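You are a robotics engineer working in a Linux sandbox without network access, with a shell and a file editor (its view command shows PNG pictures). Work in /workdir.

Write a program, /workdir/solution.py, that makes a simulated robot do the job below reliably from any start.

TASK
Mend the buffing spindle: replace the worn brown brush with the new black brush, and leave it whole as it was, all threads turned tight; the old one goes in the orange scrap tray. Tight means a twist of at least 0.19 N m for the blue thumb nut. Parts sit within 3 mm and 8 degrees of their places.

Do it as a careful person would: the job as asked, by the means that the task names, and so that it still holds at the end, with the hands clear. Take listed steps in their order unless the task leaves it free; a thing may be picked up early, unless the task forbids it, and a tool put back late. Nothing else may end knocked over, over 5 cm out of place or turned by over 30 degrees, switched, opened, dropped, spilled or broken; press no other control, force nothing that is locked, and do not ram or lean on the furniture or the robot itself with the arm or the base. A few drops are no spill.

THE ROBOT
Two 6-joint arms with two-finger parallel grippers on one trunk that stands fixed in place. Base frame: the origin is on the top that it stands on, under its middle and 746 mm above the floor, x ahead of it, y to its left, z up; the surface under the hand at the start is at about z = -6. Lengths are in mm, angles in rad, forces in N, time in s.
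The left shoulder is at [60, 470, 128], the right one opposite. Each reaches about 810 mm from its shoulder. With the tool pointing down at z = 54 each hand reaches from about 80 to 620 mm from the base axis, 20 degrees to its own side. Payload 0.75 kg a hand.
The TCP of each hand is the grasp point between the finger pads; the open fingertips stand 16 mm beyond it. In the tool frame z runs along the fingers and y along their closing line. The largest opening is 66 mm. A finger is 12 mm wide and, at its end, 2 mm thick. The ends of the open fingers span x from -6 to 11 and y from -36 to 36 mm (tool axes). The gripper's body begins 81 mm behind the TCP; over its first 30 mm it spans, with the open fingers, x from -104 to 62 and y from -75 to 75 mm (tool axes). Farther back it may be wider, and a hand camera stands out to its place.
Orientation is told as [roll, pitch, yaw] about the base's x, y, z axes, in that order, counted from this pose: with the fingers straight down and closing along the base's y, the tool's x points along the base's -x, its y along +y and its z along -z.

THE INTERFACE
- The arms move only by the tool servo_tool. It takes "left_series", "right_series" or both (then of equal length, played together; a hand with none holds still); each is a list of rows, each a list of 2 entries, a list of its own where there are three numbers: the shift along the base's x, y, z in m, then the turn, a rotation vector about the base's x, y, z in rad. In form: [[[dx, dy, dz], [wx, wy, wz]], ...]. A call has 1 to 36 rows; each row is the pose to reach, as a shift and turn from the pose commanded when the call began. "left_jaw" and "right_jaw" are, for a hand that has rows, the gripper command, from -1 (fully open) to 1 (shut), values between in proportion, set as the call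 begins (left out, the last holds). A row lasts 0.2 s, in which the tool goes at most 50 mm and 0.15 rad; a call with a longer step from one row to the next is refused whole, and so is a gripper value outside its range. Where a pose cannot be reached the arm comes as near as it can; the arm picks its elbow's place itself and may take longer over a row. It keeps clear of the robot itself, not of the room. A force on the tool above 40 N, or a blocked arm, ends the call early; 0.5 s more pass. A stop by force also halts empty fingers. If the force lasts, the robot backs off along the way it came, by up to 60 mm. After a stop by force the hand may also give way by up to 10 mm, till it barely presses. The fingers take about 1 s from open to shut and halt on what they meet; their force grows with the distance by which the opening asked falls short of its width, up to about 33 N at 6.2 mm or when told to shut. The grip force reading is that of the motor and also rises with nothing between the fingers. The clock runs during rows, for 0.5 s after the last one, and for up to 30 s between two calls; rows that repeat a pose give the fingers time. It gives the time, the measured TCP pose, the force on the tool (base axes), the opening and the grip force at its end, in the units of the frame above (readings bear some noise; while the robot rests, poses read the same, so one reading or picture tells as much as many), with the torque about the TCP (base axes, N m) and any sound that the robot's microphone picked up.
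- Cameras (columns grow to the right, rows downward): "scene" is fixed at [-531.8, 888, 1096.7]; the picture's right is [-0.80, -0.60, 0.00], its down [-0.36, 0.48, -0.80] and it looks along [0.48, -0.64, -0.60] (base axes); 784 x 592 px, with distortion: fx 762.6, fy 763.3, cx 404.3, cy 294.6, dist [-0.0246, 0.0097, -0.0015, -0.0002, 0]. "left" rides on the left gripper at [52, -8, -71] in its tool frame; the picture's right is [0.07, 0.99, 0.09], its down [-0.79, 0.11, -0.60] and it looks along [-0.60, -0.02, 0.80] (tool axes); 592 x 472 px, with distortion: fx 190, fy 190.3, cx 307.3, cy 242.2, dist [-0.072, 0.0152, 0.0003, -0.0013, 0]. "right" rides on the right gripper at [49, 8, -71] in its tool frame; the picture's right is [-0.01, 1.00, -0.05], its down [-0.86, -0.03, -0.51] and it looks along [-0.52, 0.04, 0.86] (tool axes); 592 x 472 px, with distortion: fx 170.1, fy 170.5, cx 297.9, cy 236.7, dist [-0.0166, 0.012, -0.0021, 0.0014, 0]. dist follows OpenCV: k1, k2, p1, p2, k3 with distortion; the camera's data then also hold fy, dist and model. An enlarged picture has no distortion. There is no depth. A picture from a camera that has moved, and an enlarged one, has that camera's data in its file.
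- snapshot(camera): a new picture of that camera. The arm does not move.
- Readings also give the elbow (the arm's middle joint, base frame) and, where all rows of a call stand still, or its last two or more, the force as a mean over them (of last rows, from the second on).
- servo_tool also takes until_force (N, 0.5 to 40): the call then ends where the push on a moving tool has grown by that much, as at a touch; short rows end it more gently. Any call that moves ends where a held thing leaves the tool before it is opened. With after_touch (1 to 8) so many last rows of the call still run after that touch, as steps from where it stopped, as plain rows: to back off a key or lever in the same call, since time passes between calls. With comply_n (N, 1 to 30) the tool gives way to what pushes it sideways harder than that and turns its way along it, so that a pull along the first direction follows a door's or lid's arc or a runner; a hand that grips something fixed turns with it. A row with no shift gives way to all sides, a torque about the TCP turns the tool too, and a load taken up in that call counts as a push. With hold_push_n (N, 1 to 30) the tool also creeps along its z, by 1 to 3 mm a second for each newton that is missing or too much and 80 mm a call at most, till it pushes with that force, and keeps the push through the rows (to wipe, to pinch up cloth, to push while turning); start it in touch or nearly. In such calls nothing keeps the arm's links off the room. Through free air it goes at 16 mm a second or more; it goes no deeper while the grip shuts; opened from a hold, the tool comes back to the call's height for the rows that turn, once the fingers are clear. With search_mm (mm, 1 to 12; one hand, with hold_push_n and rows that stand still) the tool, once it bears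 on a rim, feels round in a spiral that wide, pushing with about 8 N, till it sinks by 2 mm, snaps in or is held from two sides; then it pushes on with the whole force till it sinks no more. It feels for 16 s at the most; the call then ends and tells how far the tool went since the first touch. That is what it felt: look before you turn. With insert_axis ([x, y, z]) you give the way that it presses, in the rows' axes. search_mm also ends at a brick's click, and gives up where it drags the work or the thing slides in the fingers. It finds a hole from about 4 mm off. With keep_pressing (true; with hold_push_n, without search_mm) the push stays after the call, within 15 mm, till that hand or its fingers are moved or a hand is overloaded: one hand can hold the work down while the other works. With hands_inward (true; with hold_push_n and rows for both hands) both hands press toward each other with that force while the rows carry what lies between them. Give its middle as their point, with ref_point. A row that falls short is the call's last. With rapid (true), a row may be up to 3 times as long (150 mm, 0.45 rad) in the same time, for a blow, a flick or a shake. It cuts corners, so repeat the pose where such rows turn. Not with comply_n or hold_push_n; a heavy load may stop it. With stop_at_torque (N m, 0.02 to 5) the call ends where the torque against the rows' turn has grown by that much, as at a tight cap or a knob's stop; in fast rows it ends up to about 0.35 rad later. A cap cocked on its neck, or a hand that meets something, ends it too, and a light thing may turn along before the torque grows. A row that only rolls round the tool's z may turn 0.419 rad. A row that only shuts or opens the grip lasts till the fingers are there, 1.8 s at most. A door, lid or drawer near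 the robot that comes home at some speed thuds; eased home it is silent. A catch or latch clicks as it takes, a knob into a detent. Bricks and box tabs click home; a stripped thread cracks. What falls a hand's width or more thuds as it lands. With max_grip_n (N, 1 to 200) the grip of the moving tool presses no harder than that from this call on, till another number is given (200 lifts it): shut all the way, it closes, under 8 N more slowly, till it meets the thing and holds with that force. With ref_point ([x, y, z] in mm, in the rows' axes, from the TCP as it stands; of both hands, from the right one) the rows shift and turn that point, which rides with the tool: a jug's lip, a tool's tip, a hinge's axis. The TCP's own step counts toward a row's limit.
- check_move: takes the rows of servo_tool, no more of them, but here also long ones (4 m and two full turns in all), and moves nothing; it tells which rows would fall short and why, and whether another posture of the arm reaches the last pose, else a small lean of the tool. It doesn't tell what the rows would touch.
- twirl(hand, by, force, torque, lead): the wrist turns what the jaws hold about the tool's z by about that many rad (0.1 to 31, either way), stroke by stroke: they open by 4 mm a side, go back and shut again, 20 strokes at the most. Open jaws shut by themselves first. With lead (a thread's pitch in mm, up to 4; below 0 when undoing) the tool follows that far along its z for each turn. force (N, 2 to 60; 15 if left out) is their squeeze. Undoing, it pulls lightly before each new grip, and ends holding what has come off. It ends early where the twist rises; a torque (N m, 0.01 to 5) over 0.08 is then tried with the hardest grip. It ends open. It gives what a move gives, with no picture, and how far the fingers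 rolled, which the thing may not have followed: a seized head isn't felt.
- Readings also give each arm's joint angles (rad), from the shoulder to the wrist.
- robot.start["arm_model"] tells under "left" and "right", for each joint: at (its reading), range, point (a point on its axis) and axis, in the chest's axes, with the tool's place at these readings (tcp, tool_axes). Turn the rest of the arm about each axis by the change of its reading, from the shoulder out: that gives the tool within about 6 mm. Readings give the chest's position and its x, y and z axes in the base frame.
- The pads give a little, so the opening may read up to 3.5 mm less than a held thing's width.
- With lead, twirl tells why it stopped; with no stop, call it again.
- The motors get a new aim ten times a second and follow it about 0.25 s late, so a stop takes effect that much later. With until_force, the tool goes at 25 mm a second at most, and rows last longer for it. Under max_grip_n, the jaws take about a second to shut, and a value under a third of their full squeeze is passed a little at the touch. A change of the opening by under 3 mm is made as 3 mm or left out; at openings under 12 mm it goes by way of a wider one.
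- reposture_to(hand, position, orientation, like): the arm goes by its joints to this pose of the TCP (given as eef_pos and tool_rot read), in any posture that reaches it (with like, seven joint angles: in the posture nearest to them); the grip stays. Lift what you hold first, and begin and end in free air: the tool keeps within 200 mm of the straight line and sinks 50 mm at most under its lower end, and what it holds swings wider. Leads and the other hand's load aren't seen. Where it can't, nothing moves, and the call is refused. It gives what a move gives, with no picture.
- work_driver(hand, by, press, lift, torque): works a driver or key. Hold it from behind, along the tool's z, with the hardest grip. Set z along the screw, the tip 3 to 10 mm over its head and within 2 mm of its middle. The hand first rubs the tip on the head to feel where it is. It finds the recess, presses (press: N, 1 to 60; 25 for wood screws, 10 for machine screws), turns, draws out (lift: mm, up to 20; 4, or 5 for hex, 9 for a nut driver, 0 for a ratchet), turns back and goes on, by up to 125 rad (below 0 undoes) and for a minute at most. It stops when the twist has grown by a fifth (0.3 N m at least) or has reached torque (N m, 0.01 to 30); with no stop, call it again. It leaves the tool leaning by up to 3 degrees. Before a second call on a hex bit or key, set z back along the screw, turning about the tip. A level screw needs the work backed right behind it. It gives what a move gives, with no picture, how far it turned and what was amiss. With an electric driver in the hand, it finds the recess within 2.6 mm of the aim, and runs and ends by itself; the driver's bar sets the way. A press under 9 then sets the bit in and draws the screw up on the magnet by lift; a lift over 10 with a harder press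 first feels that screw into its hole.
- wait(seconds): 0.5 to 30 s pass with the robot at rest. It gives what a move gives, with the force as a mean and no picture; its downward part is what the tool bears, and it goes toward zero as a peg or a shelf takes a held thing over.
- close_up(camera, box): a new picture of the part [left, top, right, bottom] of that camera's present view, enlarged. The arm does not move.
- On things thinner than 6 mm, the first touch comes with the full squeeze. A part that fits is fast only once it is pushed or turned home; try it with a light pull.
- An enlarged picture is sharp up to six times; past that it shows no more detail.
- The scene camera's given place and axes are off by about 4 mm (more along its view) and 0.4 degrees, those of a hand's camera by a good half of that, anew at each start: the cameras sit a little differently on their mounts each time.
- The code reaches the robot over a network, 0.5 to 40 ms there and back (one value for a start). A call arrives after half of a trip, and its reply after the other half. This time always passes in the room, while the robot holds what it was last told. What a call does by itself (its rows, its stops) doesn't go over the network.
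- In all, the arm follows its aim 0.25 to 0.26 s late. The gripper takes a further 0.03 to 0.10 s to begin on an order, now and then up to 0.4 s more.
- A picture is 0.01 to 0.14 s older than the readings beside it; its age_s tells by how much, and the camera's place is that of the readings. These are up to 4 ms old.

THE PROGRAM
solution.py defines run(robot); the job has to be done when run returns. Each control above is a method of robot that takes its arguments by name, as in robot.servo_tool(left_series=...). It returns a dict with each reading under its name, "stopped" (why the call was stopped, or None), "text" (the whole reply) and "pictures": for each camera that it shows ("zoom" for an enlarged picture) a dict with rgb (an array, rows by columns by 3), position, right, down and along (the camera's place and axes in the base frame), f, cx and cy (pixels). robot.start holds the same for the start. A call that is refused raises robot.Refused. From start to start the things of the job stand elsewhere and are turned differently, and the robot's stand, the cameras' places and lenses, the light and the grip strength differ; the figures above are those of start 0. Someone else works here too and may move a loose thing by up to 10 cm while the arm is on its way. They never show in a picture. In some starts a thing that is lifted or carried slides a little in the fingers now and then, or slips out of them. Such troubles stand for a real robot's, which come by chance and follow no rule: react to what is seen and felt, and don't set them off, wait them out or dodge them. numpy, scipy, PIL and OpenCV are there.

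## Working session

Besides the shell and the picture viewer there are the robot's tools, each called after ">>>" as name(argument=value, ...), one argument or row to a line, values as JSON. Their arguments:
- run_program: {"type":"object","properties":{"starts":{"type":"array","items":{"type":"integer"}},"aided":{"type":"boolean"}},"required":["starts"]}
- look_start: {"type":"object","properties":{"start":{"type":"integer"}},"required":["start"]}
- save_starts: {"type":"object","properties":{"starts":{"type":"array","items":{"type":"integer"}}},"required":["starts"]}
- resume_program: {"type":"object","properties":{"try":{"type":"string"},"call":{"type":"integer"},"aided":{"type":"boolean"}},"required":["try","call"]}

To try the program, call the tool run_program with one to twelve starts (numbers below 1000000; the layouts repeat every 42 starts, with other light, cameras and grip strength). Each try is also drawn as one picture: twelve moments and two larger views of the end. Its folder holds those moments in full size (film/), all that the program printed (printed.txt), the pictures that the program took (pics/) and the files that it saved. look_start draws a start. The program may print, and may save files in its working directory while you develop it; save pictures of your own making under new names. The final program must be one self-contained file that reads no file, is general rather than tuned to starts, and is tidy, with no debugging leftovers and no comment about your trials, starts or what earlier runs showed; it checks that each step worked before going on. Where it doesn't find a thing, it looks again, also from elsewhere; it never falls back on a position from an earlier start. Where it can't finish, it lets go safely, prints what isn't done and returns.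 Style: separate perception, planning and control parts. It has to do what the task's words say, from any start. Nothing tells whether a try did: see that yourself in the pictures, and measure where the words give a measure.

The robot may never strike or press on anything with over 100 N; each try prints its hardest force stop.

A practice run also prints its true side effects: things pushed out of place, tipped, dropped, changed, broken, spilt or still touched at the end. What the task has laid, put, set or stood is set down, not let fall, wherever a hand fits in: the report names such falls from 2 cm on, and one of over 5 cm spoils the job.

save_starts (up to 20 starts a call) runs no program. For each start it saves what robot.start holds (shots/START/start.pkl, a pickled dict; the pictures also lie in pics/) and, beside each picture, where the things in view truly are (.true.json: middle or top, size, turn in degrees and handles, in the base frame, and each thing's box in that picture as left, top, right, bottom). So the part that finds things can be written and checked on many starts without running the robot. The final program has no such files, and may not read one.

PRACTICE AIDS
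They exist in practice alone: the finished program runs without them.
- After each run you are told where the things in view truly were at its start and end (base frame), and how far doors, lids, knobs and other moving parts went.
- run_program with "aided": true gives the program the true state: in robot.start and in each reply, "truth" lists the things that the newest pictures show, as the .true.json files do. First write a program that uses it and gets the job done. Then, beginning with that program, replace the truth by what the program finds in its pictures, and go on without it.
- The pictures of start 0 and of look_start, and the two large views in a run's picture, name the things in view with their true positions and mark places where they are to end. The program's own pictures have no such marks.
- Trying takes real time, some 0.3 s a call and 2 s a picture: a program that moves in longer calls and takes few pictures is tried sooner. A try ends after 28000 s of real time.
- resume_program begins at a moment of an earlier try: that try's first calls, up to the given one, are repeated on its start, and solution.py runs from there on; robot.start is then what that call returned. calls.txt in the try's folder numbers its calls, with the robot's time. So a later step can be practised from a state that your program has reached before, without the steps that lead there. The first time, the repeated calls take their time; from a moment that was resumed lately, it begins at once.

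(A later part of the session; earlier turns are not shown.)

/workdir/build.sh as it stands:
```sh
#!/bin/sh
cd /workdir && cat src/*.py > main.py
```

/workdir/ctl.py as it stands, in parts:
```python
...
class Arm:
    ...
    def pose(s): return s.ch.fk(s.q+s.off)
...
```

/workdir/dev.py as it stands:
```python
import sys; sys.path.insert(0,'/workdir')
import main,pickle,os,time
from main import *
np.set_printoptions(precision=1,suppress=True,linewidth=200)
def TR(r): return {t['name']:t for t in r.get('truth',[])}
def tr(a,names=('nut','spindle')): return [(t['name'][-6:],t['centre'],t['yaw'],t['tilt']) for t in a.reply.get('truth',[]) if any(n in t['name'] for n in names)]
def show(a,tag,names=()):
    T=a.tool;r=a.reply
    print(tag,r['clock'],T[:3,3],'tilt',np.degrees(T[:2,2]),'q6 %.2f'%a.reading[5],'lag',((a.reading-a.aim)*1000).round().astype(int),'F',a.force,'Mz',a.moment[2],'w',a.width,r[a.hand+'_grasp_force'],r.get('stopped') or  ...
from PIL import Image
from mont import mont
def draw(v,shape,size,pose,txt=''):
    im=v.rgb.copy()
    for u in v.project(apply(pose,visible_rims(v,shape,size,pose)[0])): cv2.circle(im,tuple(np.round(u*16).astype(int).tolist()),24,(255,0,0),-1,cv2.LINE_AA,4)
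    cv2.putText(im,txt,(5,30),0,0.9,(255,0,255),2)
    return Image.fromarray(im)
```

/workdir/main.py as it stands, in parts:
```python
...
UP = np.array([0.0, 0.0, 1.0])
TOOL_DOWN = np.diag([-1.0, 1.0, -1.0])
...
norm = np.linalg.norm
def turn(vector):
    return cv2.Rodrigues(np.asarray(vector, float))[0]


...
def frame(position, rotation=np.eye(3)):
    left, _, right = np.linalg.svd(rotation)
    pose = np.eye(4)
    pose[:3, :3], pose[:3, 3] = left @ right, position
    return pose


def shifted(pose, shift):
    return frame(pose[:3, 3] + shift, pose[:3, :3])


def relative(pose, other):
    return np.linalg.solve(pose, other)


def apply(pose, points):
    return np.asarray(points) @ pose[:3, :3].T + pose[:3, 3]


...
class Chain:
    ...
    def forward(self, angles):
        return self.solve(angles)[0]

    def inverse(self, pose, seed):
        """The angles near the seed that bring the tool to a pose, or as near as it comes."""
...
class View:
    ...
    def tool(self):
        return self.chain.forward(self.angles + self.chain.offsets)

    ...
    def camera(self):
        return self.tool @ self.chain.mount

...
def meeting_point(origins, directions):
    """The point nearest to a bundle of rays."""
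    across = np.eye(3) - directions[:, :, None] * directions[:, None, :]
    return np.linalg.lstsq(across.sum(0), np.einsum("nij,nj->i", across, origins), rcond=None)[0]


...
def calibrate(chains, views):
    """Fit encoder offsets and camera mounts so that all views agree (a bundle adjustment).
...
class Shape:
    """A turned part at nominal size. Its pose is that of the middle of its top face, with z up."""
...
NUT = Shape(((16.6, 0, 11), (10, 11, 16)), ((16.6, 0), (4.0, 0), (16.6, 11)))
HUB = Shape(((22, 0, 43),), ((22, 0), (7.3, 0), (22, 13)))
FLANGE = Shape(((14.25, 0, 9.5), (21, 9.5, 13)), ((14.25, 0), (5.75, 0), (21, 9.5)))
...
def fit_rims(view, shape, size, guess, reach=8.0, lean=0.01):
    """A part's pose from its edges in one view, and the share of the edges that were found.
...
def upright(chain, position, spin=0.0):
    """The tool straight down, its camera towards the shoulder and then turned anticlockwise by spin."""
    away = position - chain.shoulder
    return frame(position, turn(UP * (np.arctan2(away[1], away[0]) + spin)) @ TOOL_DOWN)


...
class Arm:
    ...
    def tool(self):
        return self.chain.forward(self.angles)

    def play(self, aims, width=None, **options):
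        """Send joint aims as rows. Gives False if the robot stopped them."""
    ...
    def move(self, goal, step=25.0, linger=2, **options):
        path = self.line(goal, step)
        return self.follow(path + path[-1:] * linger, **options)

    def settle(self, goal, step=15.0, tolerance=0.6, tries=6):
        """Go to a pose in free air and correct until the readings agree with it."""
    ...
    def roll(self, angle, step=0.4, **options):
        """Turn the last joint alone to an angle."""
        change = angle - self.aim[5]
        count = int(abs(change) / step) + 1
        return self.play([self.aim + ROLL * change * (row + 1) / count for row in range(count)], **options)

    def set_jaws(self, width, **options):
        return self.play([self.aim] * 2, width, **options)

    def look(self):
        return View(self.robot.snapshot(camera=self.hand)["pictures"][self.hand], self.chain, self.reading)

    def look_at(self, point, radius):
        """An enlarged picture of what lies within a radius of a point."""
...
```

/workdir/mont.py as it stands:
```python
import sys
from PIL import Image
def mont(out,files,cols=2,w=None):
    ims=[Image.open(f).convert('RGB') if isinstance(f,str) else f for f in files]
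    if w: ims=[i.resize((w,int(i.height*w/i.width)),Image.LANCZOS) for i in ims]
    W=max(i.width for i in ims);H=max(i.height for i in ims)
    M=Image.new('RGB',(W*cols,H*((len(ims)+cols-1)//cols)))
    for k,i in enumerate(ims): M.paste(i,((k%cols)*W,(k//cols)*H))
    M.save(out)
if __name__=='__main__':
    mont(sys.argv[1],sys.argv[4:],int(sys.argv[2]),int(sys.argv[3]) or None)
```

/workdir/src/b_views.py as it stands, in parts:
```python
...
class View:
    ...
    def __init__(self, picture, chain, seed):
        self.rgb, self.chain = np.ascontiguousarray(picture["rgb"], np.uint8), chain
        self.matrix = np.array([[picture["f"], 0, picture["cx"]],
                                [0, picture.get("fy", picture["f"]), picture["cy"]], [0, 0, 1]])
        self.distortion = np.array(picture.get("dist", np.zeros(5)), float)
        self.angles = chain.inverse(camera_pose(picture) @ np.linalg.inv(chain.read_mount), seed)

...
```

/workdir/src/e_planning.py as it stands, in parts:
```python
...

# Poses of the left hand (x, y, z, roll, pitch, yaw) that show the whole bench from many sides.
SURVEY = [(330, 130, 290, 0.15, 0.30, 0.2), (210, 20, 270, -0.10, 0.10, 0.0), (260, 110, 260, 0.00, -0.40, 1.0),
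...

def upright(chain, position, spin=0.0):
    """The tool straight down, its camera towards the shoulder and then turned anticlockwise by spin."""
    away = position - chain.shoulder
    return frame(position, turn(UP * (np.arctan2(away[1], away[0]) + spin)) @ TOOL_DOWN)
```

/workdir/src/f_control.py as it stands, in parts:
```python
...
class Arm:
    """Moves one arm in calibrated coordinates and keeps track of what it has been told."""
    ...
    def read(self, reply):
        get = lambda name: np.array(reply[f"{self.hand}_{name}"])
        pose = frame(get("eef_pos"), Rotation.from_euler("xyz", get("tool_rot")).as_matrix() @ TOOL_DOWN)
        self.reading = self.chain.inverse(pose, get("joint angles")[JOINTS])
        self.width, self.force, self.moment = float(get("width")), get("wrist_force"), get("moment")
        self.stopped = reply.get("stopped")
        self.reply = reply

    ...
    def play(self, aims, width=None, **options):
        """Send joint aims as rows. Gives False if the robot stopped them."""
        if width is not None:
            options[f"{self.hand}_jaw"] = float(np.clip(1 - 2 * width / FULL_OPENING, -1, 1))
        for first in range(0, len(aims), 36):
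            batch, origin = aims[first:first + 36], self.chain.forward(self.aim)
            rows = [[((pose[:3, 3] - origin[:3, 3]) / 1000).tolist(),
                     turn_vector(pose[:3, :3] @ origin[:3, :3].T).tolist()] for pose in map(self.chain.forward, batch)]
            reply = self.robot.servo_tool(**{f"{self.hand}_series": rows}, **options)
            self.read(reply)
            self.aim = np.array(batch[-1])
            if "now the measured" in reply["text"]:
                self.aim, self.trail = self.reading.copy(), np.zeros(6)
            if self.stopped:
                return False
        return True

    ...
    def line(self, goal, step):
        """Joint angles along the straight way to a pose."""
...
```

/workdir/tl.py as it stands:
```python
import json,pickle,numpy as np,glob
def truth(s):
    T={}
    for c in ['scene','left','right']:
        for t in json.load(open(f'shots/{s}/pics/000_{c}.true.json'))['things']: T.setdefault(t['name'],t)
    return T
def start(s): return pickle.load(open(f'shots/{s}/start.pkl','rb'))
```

```bash
cd /workdir && python3 - <<'E'
import re
s=open('src/b_views.py').read()
s=s.replace('''[[picture["f"], 0, picture["cx"]],
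                                [0, picture.get("fy", picture["f"]), picture["cy"]], [0, 0, 1]]''','''[[picture["f"], 0, picture["cx"] - 0.5],
                                [0, picture.get("fy", picture["f"]), picture["cy"] - 0.5], [0, 0, 1]]''')
open('src/b_views.py','w').write(s)
s=open('src/e_planning.py').read()
a=s.index('# Poses of the left');b=s.index('def upright')
s=s[:a]+'''# Poses of the left hand (x, y, z, heading, lean, spin) that show the bench and the leaflet from many sides.
SURVEY = [(310, 130, 270, 0.1, 0.0, 0.0), (200, 40, 260, 0.0, 0.0, 0.1), (290, 60, 230, -0.2, 0.5, 0.0),
          (290, 40, 270, -0.2, 0.7, 1.4), (300, 110, 280, -0.4, 0.7, -1.5), (190, 150, 220, -0.4, 0.5, -0.7),
          (190, 210, 310, -0.4, 0.0, 0.0), (200, 320, 220, -0.7, 0.3, 0.0), (300, 250, 300, -0.7, 0.7, 1.5),
          (310, 280, 230, -0.8, 0.6, -1.0), (320, 310, 280, -0.6, -0.1, 0.0)]
RESTING = (220, 330, 290, -0.5, 0.0, 0.0)


def side_pose(side, x, y, z, heading, lean, spin):
    """A pose given for the left hand, mirrored if it is for the right."""
    return frame([x, side * y, z], Rotation.from_euler("ZYZ", [side * heading, -lean, side * spin]).as_matrix() @ TOOL_DOWN)


'''+s[b:]
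open('src/e_planning.py','w').write(s)
s=open('src/f_control.py').read()
s=s.replace('''if "now the measured" in reply["text"]:''','''if "now the measured" in reply["text"] or "out of reach" in reply["text"]:''')
open('src/f_control.py','w').write(s)
E
./build.sh; cat > t5.py <<'E'
from dev import *
from tl import *
np.set_printoptions(precision=2)
class R: start=start(3)
for h in('left','right'):
    a=Arm(R,h)
    for p in SURVEY+[RESTING]:
        g=side_pose(a.side,*p);path=np.array(a.line(g,35));a.reading=path[-1];print(p,len(path),path[-1],'minq3 %.2f maxq5 %.2f'%(path[:,2].min(),path[:,4].max()),norm(a.tool-g).round(2))
print(np.array([start(s)['left_eef_pos']+start(s)['right_eef_pos']+start(s)['left_tool_rot'] for s in range(60)]).min(0),np.array([start(s)['left_eef_pos']+start(s)['right_eef_pos']+start(s)['left_tool_rot'] for s in range(60)]).max(0))
E
python3 t5.py
```

```text
(310, 130, 270, 0.1, 0.0, 0.0) 11 [0.94 0.24 1.11 0.   1.79 1.04] minq3 1.11 maxq5 1.79 0.0
(200, 40, 260, 0.0, 0.0, 0.1) 5 [1.26 0.36 0.97 0.   1.81 1.35] minq3 0.97 maxq5 1.81 0.0
(290, 60, 230, -0.2, 0.5, 0.0) 8 [ 1.24  0.19  1.41 -0.44  1.3   1.1 ] minq3 1.02 maxq5 1.76 0.0
(290, 40, 270, -0.2, 0.7, 1.4) 18 [ 1.32  0.2   1.33 -0.64  1.32  2.59] minq3 1.33 maxq5 1.32 0.0
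(300, 110, 280, -0.4, 0.7, -1.5) 39 [ 1.2  -0.09  1.66 -0.54  1.11 -0.57] minq3 1.34 maxq5 1.31 0.0
(190, 150, 220, -0.4, 0.5, -0.7) 11 [ 1.42 -0.23  1.93 -0.45  1.2   0.44] minq3 1.68 maxq5 1.20 0.0
(190, 210, 310, -0.4, 0.0, 0.0) 11 [ 1.11 -0.19  1.51  0.    1.83  0.71] minq3 1.51 maxq5 1.83 0.0
(200, 320, 220, -0.7, 0.3, 0.0) 6 [ 0.87 -0.72  2.23 -0.05  1.34  0.17] minq3 1.65 maxq5 1.74 0.0
(300, 250, 300, -0.7, 0.7, 1.5) 20 [ 0.77 -0.53  1.98 -0.05  0.99  1.58] minq3 1.98 maxq5 1.32 0.0
(310, 280, 230, -0.8, 0.6, -1.0) 33 [ 0.57 -0.51  2.16  0.17  0.91 -1.3 ] minq3 1.99 maxq5 0.98 0.0
(320, 310, 280, -0.6, -0.1, 0.0) 18 [ 0.55 -0.1   1.52 -0.    1.83 -0.05] minq3 1.52 maxq5 1.83 0.0
(220, 330, 290, -0.5, 0.0, 0.0) 3 [ 0.72 -0.46  1.81  0.    1.8   0.22] minq3 1.63 maxq5 1.80 0.0
(310, 130, 270, 0.1, 0.0, 0.0) 8 [0.94 0.24 1.11 0.   1.79 1.04] minq3 1.11 maxq5 1.79 0.0
(200, 40, 260, 0.0, 0.0, 0.1) 5 [1.26 0.36 0.97 0.   1.81 1.36] minq3 0.97 maxq5 1.81 0.0
(290, 60, 230, -0.2, 0.5, 0.0) 8 [ 1.24  0.19  1.41 -0.44  1.3   1.1 ] minq3 1.02 maxq5 1.76 0.0
(290, 40, 270, -0.2, 0.7, 1.4) 18 [ 1.32  0.2   1.33 -0.64  1.32  2.59] minq3 1.33 maxq5 1.32 0.0
(300, 110, 280, -0.4, 0.7, -1.5) 39 [ 1.2  -0.09  1.66 -0.54  1.11 -0.57] minq3 1.34 maxq5 1.31 0.0
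(190, 150, 220, -0.4, 0.5, -0.7) 11 [ 1.42 -0.23  1.93 -0.45  1.2   0.44] minq3 1.68 maxq5 1.20 0.0
(190, 210, 310, -0.4, 0.0, 0.0) 11 [ 1.11 -0.19  1.51  0.    1.83  0.71] minq3 1.51 maxq5 1.83 0.0
(200, 320, 220, -0.7, 0.3, 0.0) 6 [ 0.87 -0.72  2.23 -0.05  1.33  0.17] minq3 1.65 maxq5 1.74 0.0
(300, 250, 300, -0.7, 0.7, 1.5) 20 [ 0.77 -0.53  1.98 -0.05  0.99  1.58] minq3 1.98 maxq5 1.32 0.0
(310, 280, 230, -0.8, 0.6, -1.0) 33 [ 0.57 -0.51  2.16  0.16  0.91 -1.3 ] minq3 1.99 maxq5 0.98 0.0
(320, 310, 280, -0.6, -0.1, 0.0) 18 [ 0.55 -0.1   1.52 -0.    1.83 -0.05] minq3 1.52 maxq5 1.83 0.0
(220, 330, 290, -0.5, 0.0, 0.0) 3 [ 0.72 -0.46  1.81  0.    1.79  0.22] minq3 1.63 maxq5 1.80 0.0
[ 267.7    13.6   241.5   271.8  -475.7   241.3     0.      0.01   -0.01] [424.5  470.6  347.9  423.2  -19.9  338.5    0.02   0.02   0.  ]
```

```bash
cd /workdir && cat >> dev.py <<'E'
class Counted:
    """Robot proxy that counts calls and is left out of pickles."""
    def __init__(s,r,n=0): s.__dict__.update(r=r,n=n)
    def __getattr__(s,k):
        if k.startswith('__') or 'r' not in s.__dict__: raise AttributeError(k)
        f=getattr(s.r,k)
        if k in('start','Refused'): return f
        def g(**a): s.n+=1;return f(**a)
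        return g
    def __getstate__(s): return dict(n=s.n)
def save(name,rb,obj):
    pickle.dump((rb,obj),open(f'{name}.pkl','wb'));print('CHECKPOINT',name,'call',rb.n)
def load(robot,path):
    rb,obj=pickle.load(open(f'/workdir/runs/{path}.pkl','rb'));rb.__dict__['r']=robot;return rb,obj
def quiet(): sys.stdout=open('out.txt','w',buffering=1)
cnt=[0]
def pic(im,name):
    im.save(f'z{cnt[0]:02d}_{name}.jpg',quality=90);cnt[0]+=1
def setup(robot):
    rb=Counted(robot)
    arms=[Arm(rb,h) for h in('left','right')];views=[]
    arms[1].move(side_pose(-1,*RESTING))
    for a in arms:
        for p in SURVEY:
            a.move(side_pose(a.side,*p),35,linger=3);views.append(a.look())
        a.move(side_pose(a.side,*RESTING),35);show(a,'rest')
    print(calibrate([a.chain for a in arms],views)*1000)
    e,cov,cnt=calibrate.dbg;k=np.r_[[1000]*6,1,1,1,[1000]*3];print(e[:24].reshape(2,12)*k,cnt)
    return rb,arms,views
def locate3(a,shape,size,p,name,lean=0.01):
    O=[];P=[];V=[]
    for q6 in(-2.1,0,2.1):
        a.roll(q6);show(a,name);v=a.look_at(p,35);pose,q=fit_rims(v,shape,size,frame(p),15,lean);O.append(v.camera[:3,3]);P.append(pose[:3,3]);V.append(v)
    pic(draw(v,shape,size,pose),name)
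    O=np.array(O);P=np.array(P);d=norm(P-O,axis=1);c=meeting_point(O,(P-O)/d[:,None])
    print('  ',name,c,'err',c-p,'scale',(norm(c-O,axis=1)/d*100),'miss',norm(np.cross(c-O,(P-O)/d[:,None]),axis=1),q)
    pickle.dump(V,open(f'v_{name}.pkl','wb'))
    return c
def scene(rb,st,c,name,r=90):
    p=st['pictures']['scene'];c=np.array(c)-p['position'];z=c@p['along'];u=p['cx']+p['f']*(c@p['right'])/z;v=p['cy']+p['f']*(c@p['down'])/z;r=r*p['f']/z
    o=rb.close_up(camera='scene',box=[int(u-r),int(v-r),int(u+r),int(v+r)]);pic(Image.fromarray(o['pictures']['zoom']['rgb']),name)
E
cat > solution.py <<'E'
import sys; sys.path.insert(0,'/workdir')
from dev import *
def run(robot):
    quiet();rb,arms,views=setup(robot);T=TR(robot.start);sp=T['buffing spindle'];size=sp['size'][2]/142
    p=np.r_[sp['centre'][:2],sp['foot_top_z'][1]]
    a=min(arms,key=lambda a:norm((p-a.chain.shoulder)[:2]))
    a.move(upright(a.chain,np.r_[p[:2],190]));a.settle(upright(a.chain,p+[0,0,35]),tolerance=3)
    p=locate3(a,NUT,size,p,'nut')
    save('cal',rb,(arms,views,T,size,p,robot.start))
    a.roll(0);g=upright(a.chain,p+[0,0,3]);a.set_jaws(48);a.settle(g);print(a.log)
    s=a.side
    for i in range(22):
        a.roll(-2.8*s);show(a,'back')
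        if i%2==0:
            v=a.look_at(p,30);n,q=fit_rims(v,NUT,size,frame(p),5);p=n[:3,3];print('    nut',p,q,'in hand',relative(v.tool,n)[:3,3]);pic(draw(v,NUT,size,n),'n')
        a.set_jaws(0,max_grip_n=25);show(a,'shut');z0=a.tool[2,3];aim=a.aim.copy()
        up=a.chain.inverse(shifted(a.chain.forward(aim),[0,0,14]),aim)
        if not a.roll(2.8*s): break
        show(a,'turn',('nut','spindle'))
        if i>3:
            a.play([a.aim+(up-aim)]*3);show(a,'pull',('nut',))
            if a.tool[2,3]>z0+5: break
            a.play([a.aim-(up-aim)]*2)
        a.set_jaws(48)
    show(a,'end');save('off',rb,(arms,views,T,size,p,robot.start))
E
```

```text
(no output)
```

>>> run_program(
  starts=[8,3],
  aided=true,
)

```text
start 8: the program ran to its end; ended at 203 s after 101 calls; force stops 0; side effects: bs nut is still touched; picture: runs/016_start8/film.png
truly, at the start (base frame, mm): buffing spindle middle [206.0, 41.0, 66.0], turned -144.0 degrees; cotton buffing wheel middle [206.0, 41.0, 38.0], turned -144.0 degrees; new black brush middle [386.0, 269.0, 26.0], turned 23.0 degrees; clamp flange middle [206.0, 41.0, 112.0], turned -144.0 degrees; blue thumb nut middle [206.0, 41.0, 128.0], turned -144.0 degrees; worn brown brush middle [206.0, 41.0, 85.0], turned -144.0 degrees; scrap top [310.0, -179.0, 0.0], turned -92.0 degrees; brush board middle [354.0, 242.0, 7.0], turned -110.0 degrees; orange scrap tray middle [310.0, -179.0, 12.0], turned -92.0 degrees; leaflet middle [569.0, -36.0, 129.0], turned -97.0 degrees; red plug middle [197.0, -444.0, 2.0], turned 28.0 degrees; red lead middle [286.0, -481.0, -1.0]
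truly, at the end (base frame, mm): buffing spindle middle [201.0, 41.0, 66.0], turned -142.0 degrees; cotton buffing wheel middle [201.0, 41.0, 38.0], turned -142.0 degrees; new black brush middle [386.0, 269.0, 26.0], turned 23.0 degrees; clamp flange middle [201.0, 41.0, 112.0], turned -142.0 degrees; blue thumb nut middle [201.0, 42.0, 143.0], turned -111.0 degrees; worn brown brush middle [201.0, 41.0, 85.0], turned -142.0 degrees; scrap top [310.0, -179.0, 0.0], turned -92.0 degrees; orange scrap tray middle [310.0, -179.0, 12.0], turned -92.0 degrees; brush board middle [354.0, 242.0, 7.0], turned -110.0 degrees; red plug middle [197.0, -444.0, 2.0], turned 28.0 degrees; red lead middle [286.0, -481.0, -1.0]; red plug middle [224.0, -561.0, 2.0], turned 131.0 degrees; leaflet middle [569.0, -36.0, 129.0], turned -97.0 degrees

start 3: the program ran to its end; ended at 230 s after 114 calls; force stops 0; side effects: bs nut is still touched; picture: runs/016_start3/film.png
truly, at the start (base frame, mm): buffing spindle middle [238.0, -66.0, 74.0], turned -107.0 degrees; cotton buffing wheel middle [238.0, -66.0, 44.0], turned -107.0 degrees; new black brush middle [297.0, 65.0, 31.0], turned 64.0 degrees; clamp flange middle [238.0, -66.0, 123.0], turned -107.0 degrees; blue thumb nut middle [238.0, -66.0, 139.0], turned -107.0 degrees; worn brown brush middle [238.0, -66.0, 93.0], turned -107.0 degrees; scrap top [261.0, -359.0, 3.0], turned -113.0 degrees; orange scrap tray middle [261.0, -359.0, 14.0], turned -113.0 degrees; white lead middle [295.0, 514.0, 1.0]; white plug middle [214.0, 457.0, 5.0], turned -58.0 degrees; leaflet middle [509.0, -174.0, 132.0], turned -88.0 degrees; white plug middle [208.0, 492.0, 5.0], turned -63.0 degrees; red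 lead middle [221.0, -659.0, 1.0]; red plug middle [121.0, -637.0, 5.0], turned 99.0 degrees
truly, at the end (base frame, mm): buffing spindle middle [238.0, -72.0, 74.0], turned -108.0 degrees; cotton buffing wheel middle [239.0, -72.0, 44.0], turned -108.0 degrees; steel spacer middle [239.0, -72.0, 65.0], turned -108.0 degrees; new black brush middle [297.0, 65.0, 31.0], turned 64.0 degrees; clamp flange middle [239.0, -72.0, 123.0], turned -108.0 degrees; blue thumb nut middle [235.0, -71.0, 160.0], turned -158.0 degrees; worn brown brush middle [239.0, -72.0, 93.0], turned -108.0 degrees; scrap top [261.0, -359.0, 3.0], turned -113.0 degrees; brush board middle [275.0, 119.0, 10.0], turned -101.0 degrees; leaflet middle [509.0, -174.0, 132.0], turned -88.0 degrees; white plug middle [214.0, 457.0, 5.0], turned -58.0 degrees; orange scrap tray middle [261.0, -359.0, 14.0], turned -113.0 degrees; white plug middle [208.0, 492.0, 5.0], turned -63.0 degrees; white lead middle [295.0, 514.0, 1.0]
```

```bash
cd /workdir; cat runs/016_start8/out.txt | tr -s ' ' | grep -v '^shut' | head -70
```

```text
rest 51.4 [222.6 330.5 295.6] tilt [ 0.7 -0.6] q6 0.22 lag [-10 17 -27 2 20 -8] F [ 3.3 -2.5 3.4] Mz 0.0 w 65.9 0.1 
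rest 101.5 [ 221.6 -328.9 295.5] tilt [0.6 0.5] q6 0.23 lag [ -4 17 -31 2 24 -2] F [4.3 4.1 3.1] Mz 0.04 w 65.9 0.0 
[2.1 2.1]
[[-16.7 -7.9 -3.1 74.9 -9.5 -11.1 -0.9 1.5 0.5 -2.4 -3.3 -2.1]
 [ -8.7 -4.2 4.6 6.5 14.8 -27. 0.6 -1. -2.8 8.7 2.3 1.6]] [120 218 137 139 155 116 211 162 227 97 178 154 288 205 209 191 98 245 142 254 88 120]
nut 118.8 [206.5 42.1 168.8] tilt [-0. 0.5] q6 -2.10 lag [ -2 27 -14 -1 26 4] F [ 0.2 -0.6 -2.1] Mz -0.03 w 65.9 0.0 
nut 120.7 [205.9 41. 168.4] tilt [-0.1 -0. ] q6 -0.01 lag [ -1 26 -10 3 17 -15] F [ 2. -5.8 -0.4] Mz -0.02 w 65.9 0.1 
nut 122.5 [206.9 42.1 169.3] tilt [ 0.3 -0. ] q6 2.09 lag [-2 21 -6 -2 14 -7] F [ 3. -8.1 1.6] Mz 0.01 w 65.9 0.1 
 nut [206.6 38.1 136.1] err [ 0.6 -2.9 0.1] scale [ 99.6 98.8 100.1] miss [0.3 0.2 0.3] 0.9770992366412213
CHECKPOINT cal call 59
[array([-0. , -3.3, 0.9]), array([ 0.7, 0.1, -1.3]), array([ 0.5, -0.7, -2.5]), array([ 0.5, -0.7, 0.1]), array([ 0.1, 0.6, -1.8]), array([-0. , 1.1, -1.9]), array([ 0.1, 0.1, -1.5])]
back 136.5 [207. 38.8 138.6] tilt [0. 0.3] q6 -2.80 lag [-4 26 -8 0 24 0] F [ 0.7 1.5 -4.3] Mz -0.02 w 48.1 0.0 
 nut [206.3 38.2 135.6] 0.9699248120300752 in hand [0.3 1. 2.8]
turn 141.4 [206.9 39.6 140. ] tilt [0.4 0.3] q6 2.79 lag [ -2 21 -6 -5 25 -11] F [-0.3 0.8 0.8] Mz -0.09 w 30.3 22.2 ('pindle', [206.0, 42.0, 66.0], -144.0, 0) ('mb nut', [206.0, 42.0, 128.0], 155.0, 0)
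back 145.9 [206.4 38.9 140.2] tilt [0.2 0. ] q6 -2.80 lag [-2 20 -5 -2 21 4] F [ 0.8 0.2 -3.6] Mz 0.04 w 48.1 0.0 
turn 150.9 [207. 38.6 141.1] tilt [ 0.4 -0. ] q6 2.79 lag [-1 19 -7 -5 22 -9] F [ 0.6 -1.5 1.8] Mz -0.04 w 30.3 22.4 ('pindle', [206.0, 42.0, 66.0], -144.0, 0) ('mb nut', [206.0, 42.0, 129.0], 114.0, 0)
back 155.3 [206.4 38.6 141.3] tilt [ 0.3 -0. ] q6 -2.80 lag [-1 19 -7 -3 22 5] F [ 1.3 -3.4 0.1] Mz 0.02 w 48.5 0.1 
 nut [206.3 38.1 137.7] 0.9924812030075187 in hand [0.4 0.3 3.4]
turn 160.5 [207. 38.4 142. ] tilt [ 0.3 -0.2] q6 2.79 lag [ -3 18 -8 -2 21 -13] F [0.7 0.7 0.6] Mz -0.05 w 30.3 19.4 ('pindle', [206.0, 42.0, 66.0], -144.0, 0) ('mb nut', [206.0, 42.0, 131.0], 69.0, 0)
back 165.1 [206.7 38.9 142.2] tilt [ 0.3 -0. ] q6 -2.79 lag [-2 18 -9 -2 25 8] F [ 0.7 -1.5 -1.4] Mz 0.03 w 47.4 0.0 
turn 170.0 [207.1 38.3 143.4] tilt [ 0.4 -0.2] q6 2.79 lag [ -2 17 -12 -4 25 -13] F [ 1.2 -1.9 1.9] Mz -0.01 w 30.7 20.4 ('pindle', [206.0, 42.0, 66.0], -144.0, 0) ('mb nut', [206.0, 42.0, 132.0], 25.0, 0)
back 174.4 [206.2 37.8 143.4] tilt [ 0.2 -0.4] q6 -2.79 lag [ -2 17 -12 1 24 5] F [ 0.7 -3.6 -1.2] Mz 0.05 w 47.7 0.1 
 nut [206.7 38.1 139.9] 1.0 in hand [ 0.1 -0.3 3.4]
turn 179.3 [207. 38.1 144. ] tilt [ 0.6 -0.4] q6 2.79 lag [ -1 15 -10 -6 22 -9] F [0.1 0.1 2.2] Mz -0.07 w 31.1 21.1 ('pindle', [206.0, 42.0, 66.0], -144.0, 0) ('mb nut', [206.0, 42.0, 133.0], -17.0, 0)
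pull 180.5 [203.6 41.4 146.8] tilt [0.2 1. ] q6 2.79 lag [ 4 23 15 -6 14 -2] F [ -3.9 11.2 -19.4] Mz -0.05 w 30.3 19.9 ('mb nut', [203.0, 45.0, 134.0], -22.0, 1)
back 185.8 [205.8 38.4 143.5] tilt [ 0.3 -0.2] q6 -2.79 lag [ -1 16 -10 -1 26 7] F [-0.7 0.2 -1.3] Mz 0.01 w 48.5 0.1 
turn 190.6 [201.5 33.4 144.8] tilt [ 0.6 -1.3] q6 2.79 lag [ 11 14 -10 0 9 -15] F [ 1.8 -7.8 0.7] Mz -0.02 w 30.3 20.7 ('pindle', [201.0, 39.0, 66.0], -142.0, 0) ('mb nut', [201.0, 39.0, 134.0], -68.0, 0)
pull 191.8 [201.9 41.1 147.2] tilt [-0.1 0.8] q6 2.79 lag [ 6 21 17 -1 12 -4] F [ -3.4 10.6 -19. ] Mz -0.02 w 30.3 21.0 ('mb nut', [201.0, 47.0, 136.0], -68.0, 2)
back 197.1 [204.8 38.3 144. ] tilt [ 0.3 -0.2] q6 -2.79 lag [ 2 15 -10 -2 26 8] F [-0.8 0.5 -0.6] Mz -0.01 w 48.5 0.0 
 nut [201.1 37.9 142. ] 0.9776119402985075 in hand [-1.9 3.3 2. ]
turn 202.2 [201.9 36.8 144.5] tilt [ 0.4 -0.6] q6 2.80 lag [ 9 12 -7 -1 20 -2] F [-1.1 -0.9 -0.1] Mz -0.01 w 30.3 21.8 ('pindle', [201.0, 41.0, 66.0], -142.0, 0) ('mb nut', [201.0, 41.0, 134.0], -111.0, 1)
pull 203.3 [201.9 37. 153.1] tilt [ 0.2 -0.2] q6 2.80 lag [ 8 20 -1 0 14 0] F [-1.7 1.8 -3.5] Mz 0.0 w 30.3 21.6 ('mb nut', [201.0, 42.0, 143.0], -111.0, 1)
end 203.3 [201.9 37. 153.1] tilt [ 0.2 -0.2] q6 2.80 lag [ 8 20 -1 0 14 0] F [-1.7 1.8 -3.5] Mz 0.0 w 30.3 21.6 
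CHECKPOINT off call 101
```

```bash
cd /workdir && cat runs/016_start3/out.txt | tr -s ' ' | grep -v '^shut\|^back' | sed "s/\.0,/,/g; s/\.0\]/]/g" | tail -n +3; python3 mont.py v/a.png 4 400 runs/016_start8/z0[1-4]*.jpg runs/016_start3/z0[2-5]*.jpg
```

```text
[2. 1.9]
[[ 14.1 -3.5 -6.1 -21.8 -11.7 79. -1.4 1.5 -6.4 4.5 -1.7 -1.6]
 [-15.4 -7.8 -1.4 20.9 21.9 -85.3 1.5 -1.5 1.1 6. 0.8 -0.6]] [ 84 102 160 190 122 120 86 64 218 21 20 171 194 181 163 128 101 134 113 201 118 118]
nut 117.2 [237.7 -63.7 182.8] tilt [-0.2 -0.1] q6 -2.09 lag [-2 6 -1 0 14 6] F [-3.6 -5.8 -1.6] Mz -0.02 w 65.9 0.0 
nut 119.1 [238.1 -63.7 182.8] tilt [-0. -0.] q6 -0.00 lag [-2 6 0 -2 13 -4] F [-0.5 -0.8 1.3] Mz 0.0 w 65.9 0.1 
nut 121.1 [237.8 -63.4 183.1] tilt [-0.1 -0.1] q6 2.09 lag [-2 8 -4 0 16 -9] F [-0.8 -4.1 -1.1] Mz 0.0 w 65.9 0.0 
 nut [238. -67. 149.2] err [-0. -1. 1.2] scale [100.4 101.2 100.8] miss [0.1 0.2 0.2] 0.8863636363636364
CHECKPOINT cal call 57
[array([-0. , 1.8, -0.1]), array([-1.4, 0.8, 0.9]), array([ 0.6, -0.2, -2.1]), array([-0.6, -1.2, -1.6]), array([ 0.2, -1.5, -0.5]), array([ 1. , -0.1, 1. ]), array([-0.1, 0.1, 0.8])]
 nut [237.9 -66.8 149.3] 0.8432835820895522 in hand [-0.3 0.3 5.1]
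turn 144.7 [238.1 -66.6 154.9] tilt [-0.2 0.2] q6 -2.79 lag [-2 9 -5 -1 18 13] F [-1.9 -1.9 3.9] Mz -0.05 w 32.4 21.6 ('pindle', [238, -66, 74], -107, 0) ('mb nut', [238, -66, 140], -150, 0)
turn 154.0 [238.6 -66. 155.8] tilt [0. 0.7] q6 -2.79 lag [-3 5 -1 0 9 11] F [0.9 1.5 0.9] Mz -0.03 w 32.4 20.8 ('pindle', [238, -66, 74], -107, 0) ('mb nut', [238, -66, 142], 166, 0)
 nut [238. -66.9 151.5] 0.8955223880597015 in hand [-0.6 -0.7 4.3]
turn 163.5 [238.5 -66.2 156.3] tilt [-0. 0.6] q6 -2.79 lag [-3 5 -3 1 13 14] F [-1.1 -1.3 4.1] Mz -0.03 w 32.4 19.8 ('pindle', [238, -66, 74], -107, 0) ('mb nut', [238, -66, 143], 121, 0)
turn 172.6 [238.2 -66.2 156.7] tilt [0. 0.4] q6 -2.79 lag [-1 6 -6 -2 18 7] F [-0.4 -0.3 4.3] Mz -0.04 w 32.4 20.0 ('pindle', [238, -66, 74], -107, 0) ('mb nut', [238, -66, 144], 77, 0)
 nut [237.5 -67.1 154. ] 0.9029850746268657 in hand [-0.4 -0.3 2. ]
turn 182.2 [238.6 -65.9 156.5] tilt [0. 0.7] q6 -2.78 lag [-3 5 -3 0 11 16] F [-1.1 -1.9 1.2] Mz -0.04 w 32.4 20.1 ('pindle', [238, -66, 74], -107, 0) ('mb nut', [238, -66, 145], 31, 0)
pull 183.3 [237.4 -68.2 158.3] tilt [-0.6 -0.7] q6 -2.79 lag [-3 20 15 0 5 6] F [ -3.1 -6.8 -16.2] Mz -0.04 w 32.4 19.4 ('mb nut', [237, -69, 146], 31, 1)
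turn 193.8 [238.8 -66.3 153.3] tilt [-0.1 0.1] q6 -2.79 lag [-3 12 -4 -2 15 10] F [0.5 0.2 1.6] Mz 0.0 w 32.4 20.8 ('pindle', [239, -67, 74], -107, 0) ('mb nut', [239, -67, 146], -15, 0)
pull 195.0 [237.3 -69. 155.5] tilt [-0.8 -1.3] q6 -2.80 lag [-2 26 16 -1 9 -2] F [ -3.5 -8.5 -18.2] Mz -0.02 w 32.4 20.4 ('mb nut', [237, -69, 147], -14, 1)
 nut [238.1 -67. 156. ] 0.9402985074626866 in hand [-1.4 -0.5 -3.5]
turn 205.4 [239.3 -65.5 152.8] tilt [0. 0.5] q6 -2.79 lag [-3 10 1 -1 4 12] F [-0.3 -1.8 -0.1] Mz -0.03 w 32.4 22.3 ('pindle', [239, -67, 74], -107, 0) ('mb nut', [239, -67, 147], -61, 0)
pull 206.5 [237.5 -68.6 155.2] tilt [-0.9 -1.4] q6 -2.80 lag [-3 29 13 -1 11 5] F [ -3.4 -9.1 -20. ] Mz 0.02 w 32.4 21.5 ('mb nut', [237, -70, 149], -60, 2)
turn 216.9 [238.3 -65.5 151.2] tilt [-0.2 0.1] q6 -2.79 lag [-1 16 -2 -1 10 11] F [ 0.1 -0.2 -0.4] Mz -0.03 w 31.0 19.1 ('pindle', [238, -67, 74], -106, 0) ('mb nut', [238, -67, 148], -105, 0)
pull 218.0 [235.8 -70.9 152.1] tilt [-1.1 -1.8] q6 -2.79 lag [-2 27 26 1 8 8] F [ -5.3 -11.9 -15.5] Mz 0.0 w 31.0 19.8 ('mb nut', [235, -72, 149], -105, 1)
 nut [238.4 -67.7 162.1] 0.3880597014925373 in hand [ -1.1 0.1 -11.4]
turn 228.4 [241.1 -69.2 154. ] tilt [-0.2 -0.1] q6 -2.79 lag [-10 9 -1 -2 20 12] F [-0.9 -4.3 -1.6] Mz -0.04 w 31.3 21.2 ('pindle', [238, -72, 74], -108, 0) ('mb nut', [238, -73, 152], -159, 3)
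pull 229.5 [238.2 -66.9 162.2] tilt [-0.2 -0.2] q6 -2.79 lag [-1 15 9 -4 5 7] F [-0.6 -2.7 -3.8] Mz -0.02 w 31.3 20.9 ('mb nut', [235, -71, 160], -158, 2)
end 229.5 [238.2 -66.9 162.2] tilt [-0.2 -0.2] q6 -2.79 lag [-1 15 9 -4 5 7] F [-0.6 -2.7 -3.8] Mz -0.02 w 31.3 20.9 
CHECKPOINT off call 114
```

View /workdir/v/a.png

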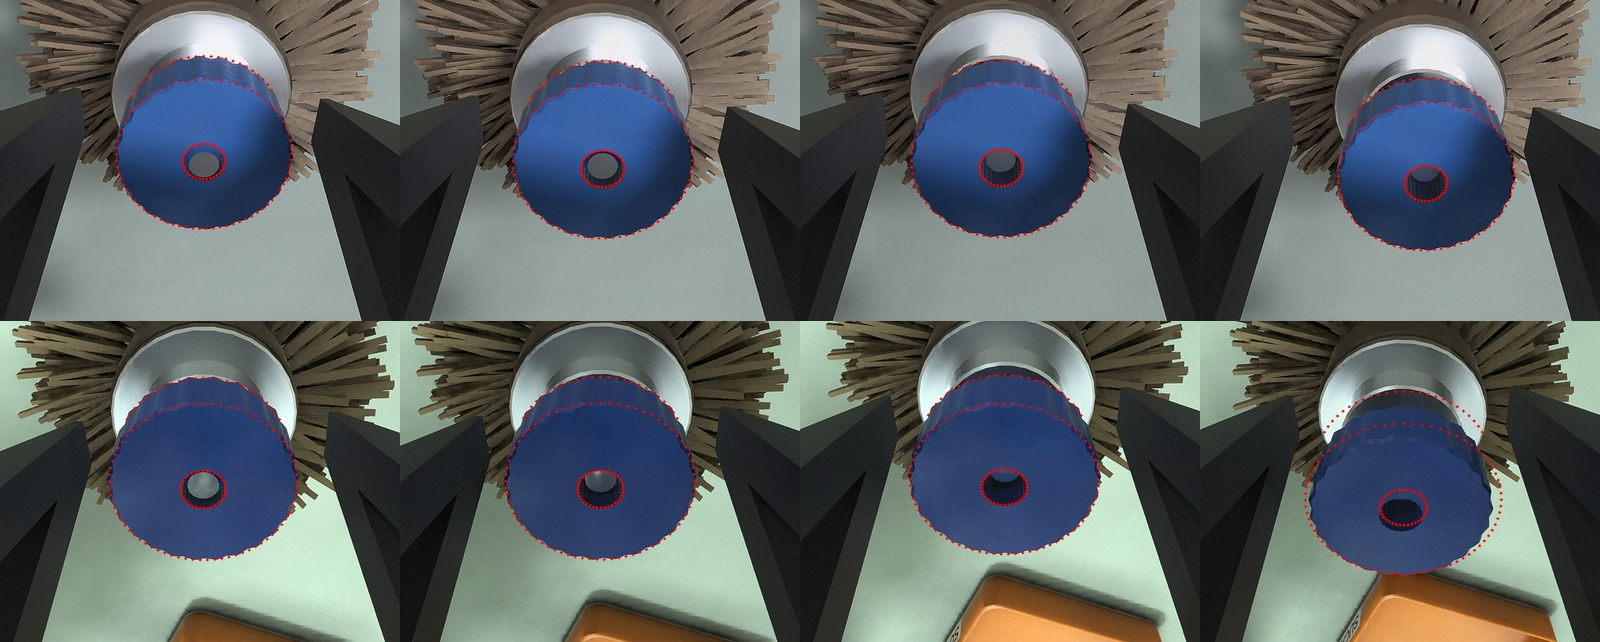

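```bash
cd /workdir && cat > solution.py <<'E'
import sys; sys.path.insert(0,'/workdir')
from dev import *
def run(robot):
    quiet();S=8 if robot.start['left_eef_pos'][2]<200 else 3
    rb,(arms,views,T,size,p,st)=load(robot,f'016_start{S}/cal');a=arms[S==3];top=p.copy()
    a.roll(0);g=upright(a.chain,p+[0,0,3]);a.set_jaws(48);a.settle(g)
    s=a.side
    for i in range(12):
        a.roll(-2.8*s);show(a,'back',('nut',))
        if i>4:
            v=a.look_at(p,30);n,q=fit_rims(v,NUT,size,frame(p+[0,0,5*(i==5)]),5);p=n[:3,3];print('    nut',p,q,'in hand',relative(v.tool,n)[:3,3])
        a.set_jaws(0,max_grip_n=25)
        if not a.roll(2.8*s if i<11 else -1*s): break
        show(a,'turn',('nut',))
    pic(draw(v,NUT,size,n),'n')
    t=a.tool;a.move(frame(t[:3,3]+[0,0,30],turn(UP*1.0)@t[:3,:3]),2);show(a,'lift',('nut','spindle'))
    def inhand(shape,z,name):
        v=a.look_at(apply(a.tool,[0,0,z]),30);n,q=fit_rims(v,shape,size,v.tool@frame([0,0,z],TOOL_DOWN),5,0.1);h=relative(v.tool,n);print('   in hand',name,h[:3,3],np.degrees(h[:2,2]),q);pic(draw(v,shape,size,n),name);pickle.dump(v,open(f'h_{name}.pkl','wb'));return h
    h=inhand(NUT,t[2,3]-p[2],'nut');table=top[2]-142*size
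    def park(xy,height,name):
        a.move(upright(a.chain,np.r_[xy,a.tool[2,3]]));z=table+height*size+h[2,3]
        a.move(upright(a.chain,np.r_[xy,z+15]));show(a,'over',(name,));a.move(upright(a.chain,np.r_[xy,z-2]),2);show(a,'down',(name,));a.set_jaws(a.width+12);show(a,'open',(name,))
        a.move(upright(a.chain,np.r_[xy,z+50]),width=66)
    park([190,200*s],16,'nut');locate3(a,NUT,size,np.r_[190,200*s,table+16*size],'pnut');a.roll(0)
    a.move(shifted(a.tool,[0,0,120]));p=top-[0,0,17*size];a.settle(upright(a.chain,p+[0,0,55]),tolerance=3)
    p=locate3(a,FLANGE,size,p,'flange');a.roll(0);scene(rb,st,top,'scene',50)
    save('nutoff',rb,(arms,T,size,top,p,st))
    a.settle(upright(a.chain,p+[0,0,20]),);a.set_jaws(37*size);a.move(upright(a.chain,p+[0,0,16-9.5*size-1]),2,shiver=0.06);show(a,'at',('flange',))
    a.set_jaws(0,max_grip_n=200);show(a,'shut',('flange','spindle'))
    a.move(shifted(a.tool,[0,0,45]),2,shiver=0.06);show(a,'lift',('flange','spindle'))
    h=inhand(FLANGE,7,'flange');park([150,260*s],13,'flange');locate3(a,FLANGE,size,np.r_[150,260*s,table+13*size],'pflange');a.roll(0)
    a.move(shifted(a.tool,[0,0,120]));p=top-[0,0,30*size];a.settle(upright(a.chain,p+[0,0,65]),tolerance=3)
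    p=locate3(a,HUB,size,p,'worn');a.roll(0);scene(rb,st,top,'scene',50)
    save('flangeoff',rb,(arms,T,size,top,p,st))
    a.settle(upright(a.chain,p+[0,0,20]),);a.set_jaws(54*size);a.move(upright(a.chain,p+[0,0,16-12*size]),2,shiver=0.06);show(a,'at',('worn',))
    a.set_jaws(0);show(a,'shut',('worn','spindle'));t=a.tool
    for dz in (30,60,90): a.move(shifted(t,[0,0,dz]),3,shiver=0.06);show(a,'lift',('worn','spindle'))
    h=inhand(HUB,4,'worn');pic(Image.fromarray(a.look().rgb),'held');park([330,130*s],43,'worn');locate3(a,HUB,size,np.r_[330,130*s,table+43*size],'pworn');a.roll(0)
    a.move(shifted(a.tool,[0,0,90]));a.settle(upright(a.chain,top+[0,0,35]),tolerance=3)
    locate3(a,Shape(((15,0,12),),((15,0),(5.75,0))),size,top-[0,0,73*size],'spacer');a.roll(0);pic(Image.fromarray(a.look().rgb),'bare');scene(rb,st,top-[0,0,40],'scene',70)
    locate3(a,Shape(((3,0,12),),((3,0),)),size,top,'tip');a.roll(0)
    save('bare',rb,(arms,T,size,top,p,st))
E
```

```text
(no output)
```

>>> resume_program(
  try="016_start8",
  call=59,
  aided=true,
)

```text
start 8: the program ran to its end; ended at 395 s after 151 calls; force stops 2, the hardest at 43 N; side effects: none; picture: runs/017_start8/film.png
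truly, at the start (base frame, mm): buffing spindle middle [206.0, 41.0, 66.0], turned -144.0 degrees; cotton buffing wheel middle [206.0, 41.0, 38.0], turned -144.0 degrees; new black brush middle [386.0, 269.0, 26.0], turned 23.0 degrees; clamp flange middle [206.0, 41.0, 112.0], turned -144.0 degrees; blue thumb nut middle [206.0, 41.0, 128.0], turned -144.0 degrees; worn brown brush middle [206.0, 41.0, 85.0], turned -144.0 degrees; scrap top [310.0, -179.0, 0.0], turned -92.0 degrees; brush board middle [354.0, 242.0, 7.0], turned -110.0 degrees; orange scrap tray middle [310.0, -179.0, 12.0], turned -92.0 degrees; leaflet middle [569.0, -36.0, 129.0], turned -97.0 degrees; red plug middle [197.0, -444.0, 2.0], turned 28.0 degrees; red lead middle [286.0, -481.0, -1.0]
truly, at the end (base frame, mm): buffing spindle middle [214.0, 82.0, 66.0], turned -96.0 degrees; cotton buffing wheel middle [214.0, 82.0, 38.0], turned -95.0 degrees; new black brush middle [386.0, 269.0, 26.0], turned 23.0 degrees; clamp flange middle [214.0, 82.0, 112.0], turned -133.0 degrees; blue thumb nut middle [214.0, 82.0, 128.0], turned 87.0 degrees; worn brown brush middle [214.0, 82.0, 85.0], turned -142.0 degrees; scrap top [310.0, -179.0, 0.0], turned -92.0 degrees; orange scrap tray middle [310.0, -179.0, 12.0], turned -92.0 degrees; brush board middle [354.0, 242.0, 7.0], turned -110.0 degrees; red plug middle [197.0, -444.0, 2.0], turned 28.0 degrees; red lead middle [286.0, -481.0, -1.0]; leaflet middle [569.0, -36.0, 129.0], turned -97.0 degrees; red plug middle [224.0, -561.0, 2.0], turned 131.0 degrees
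```

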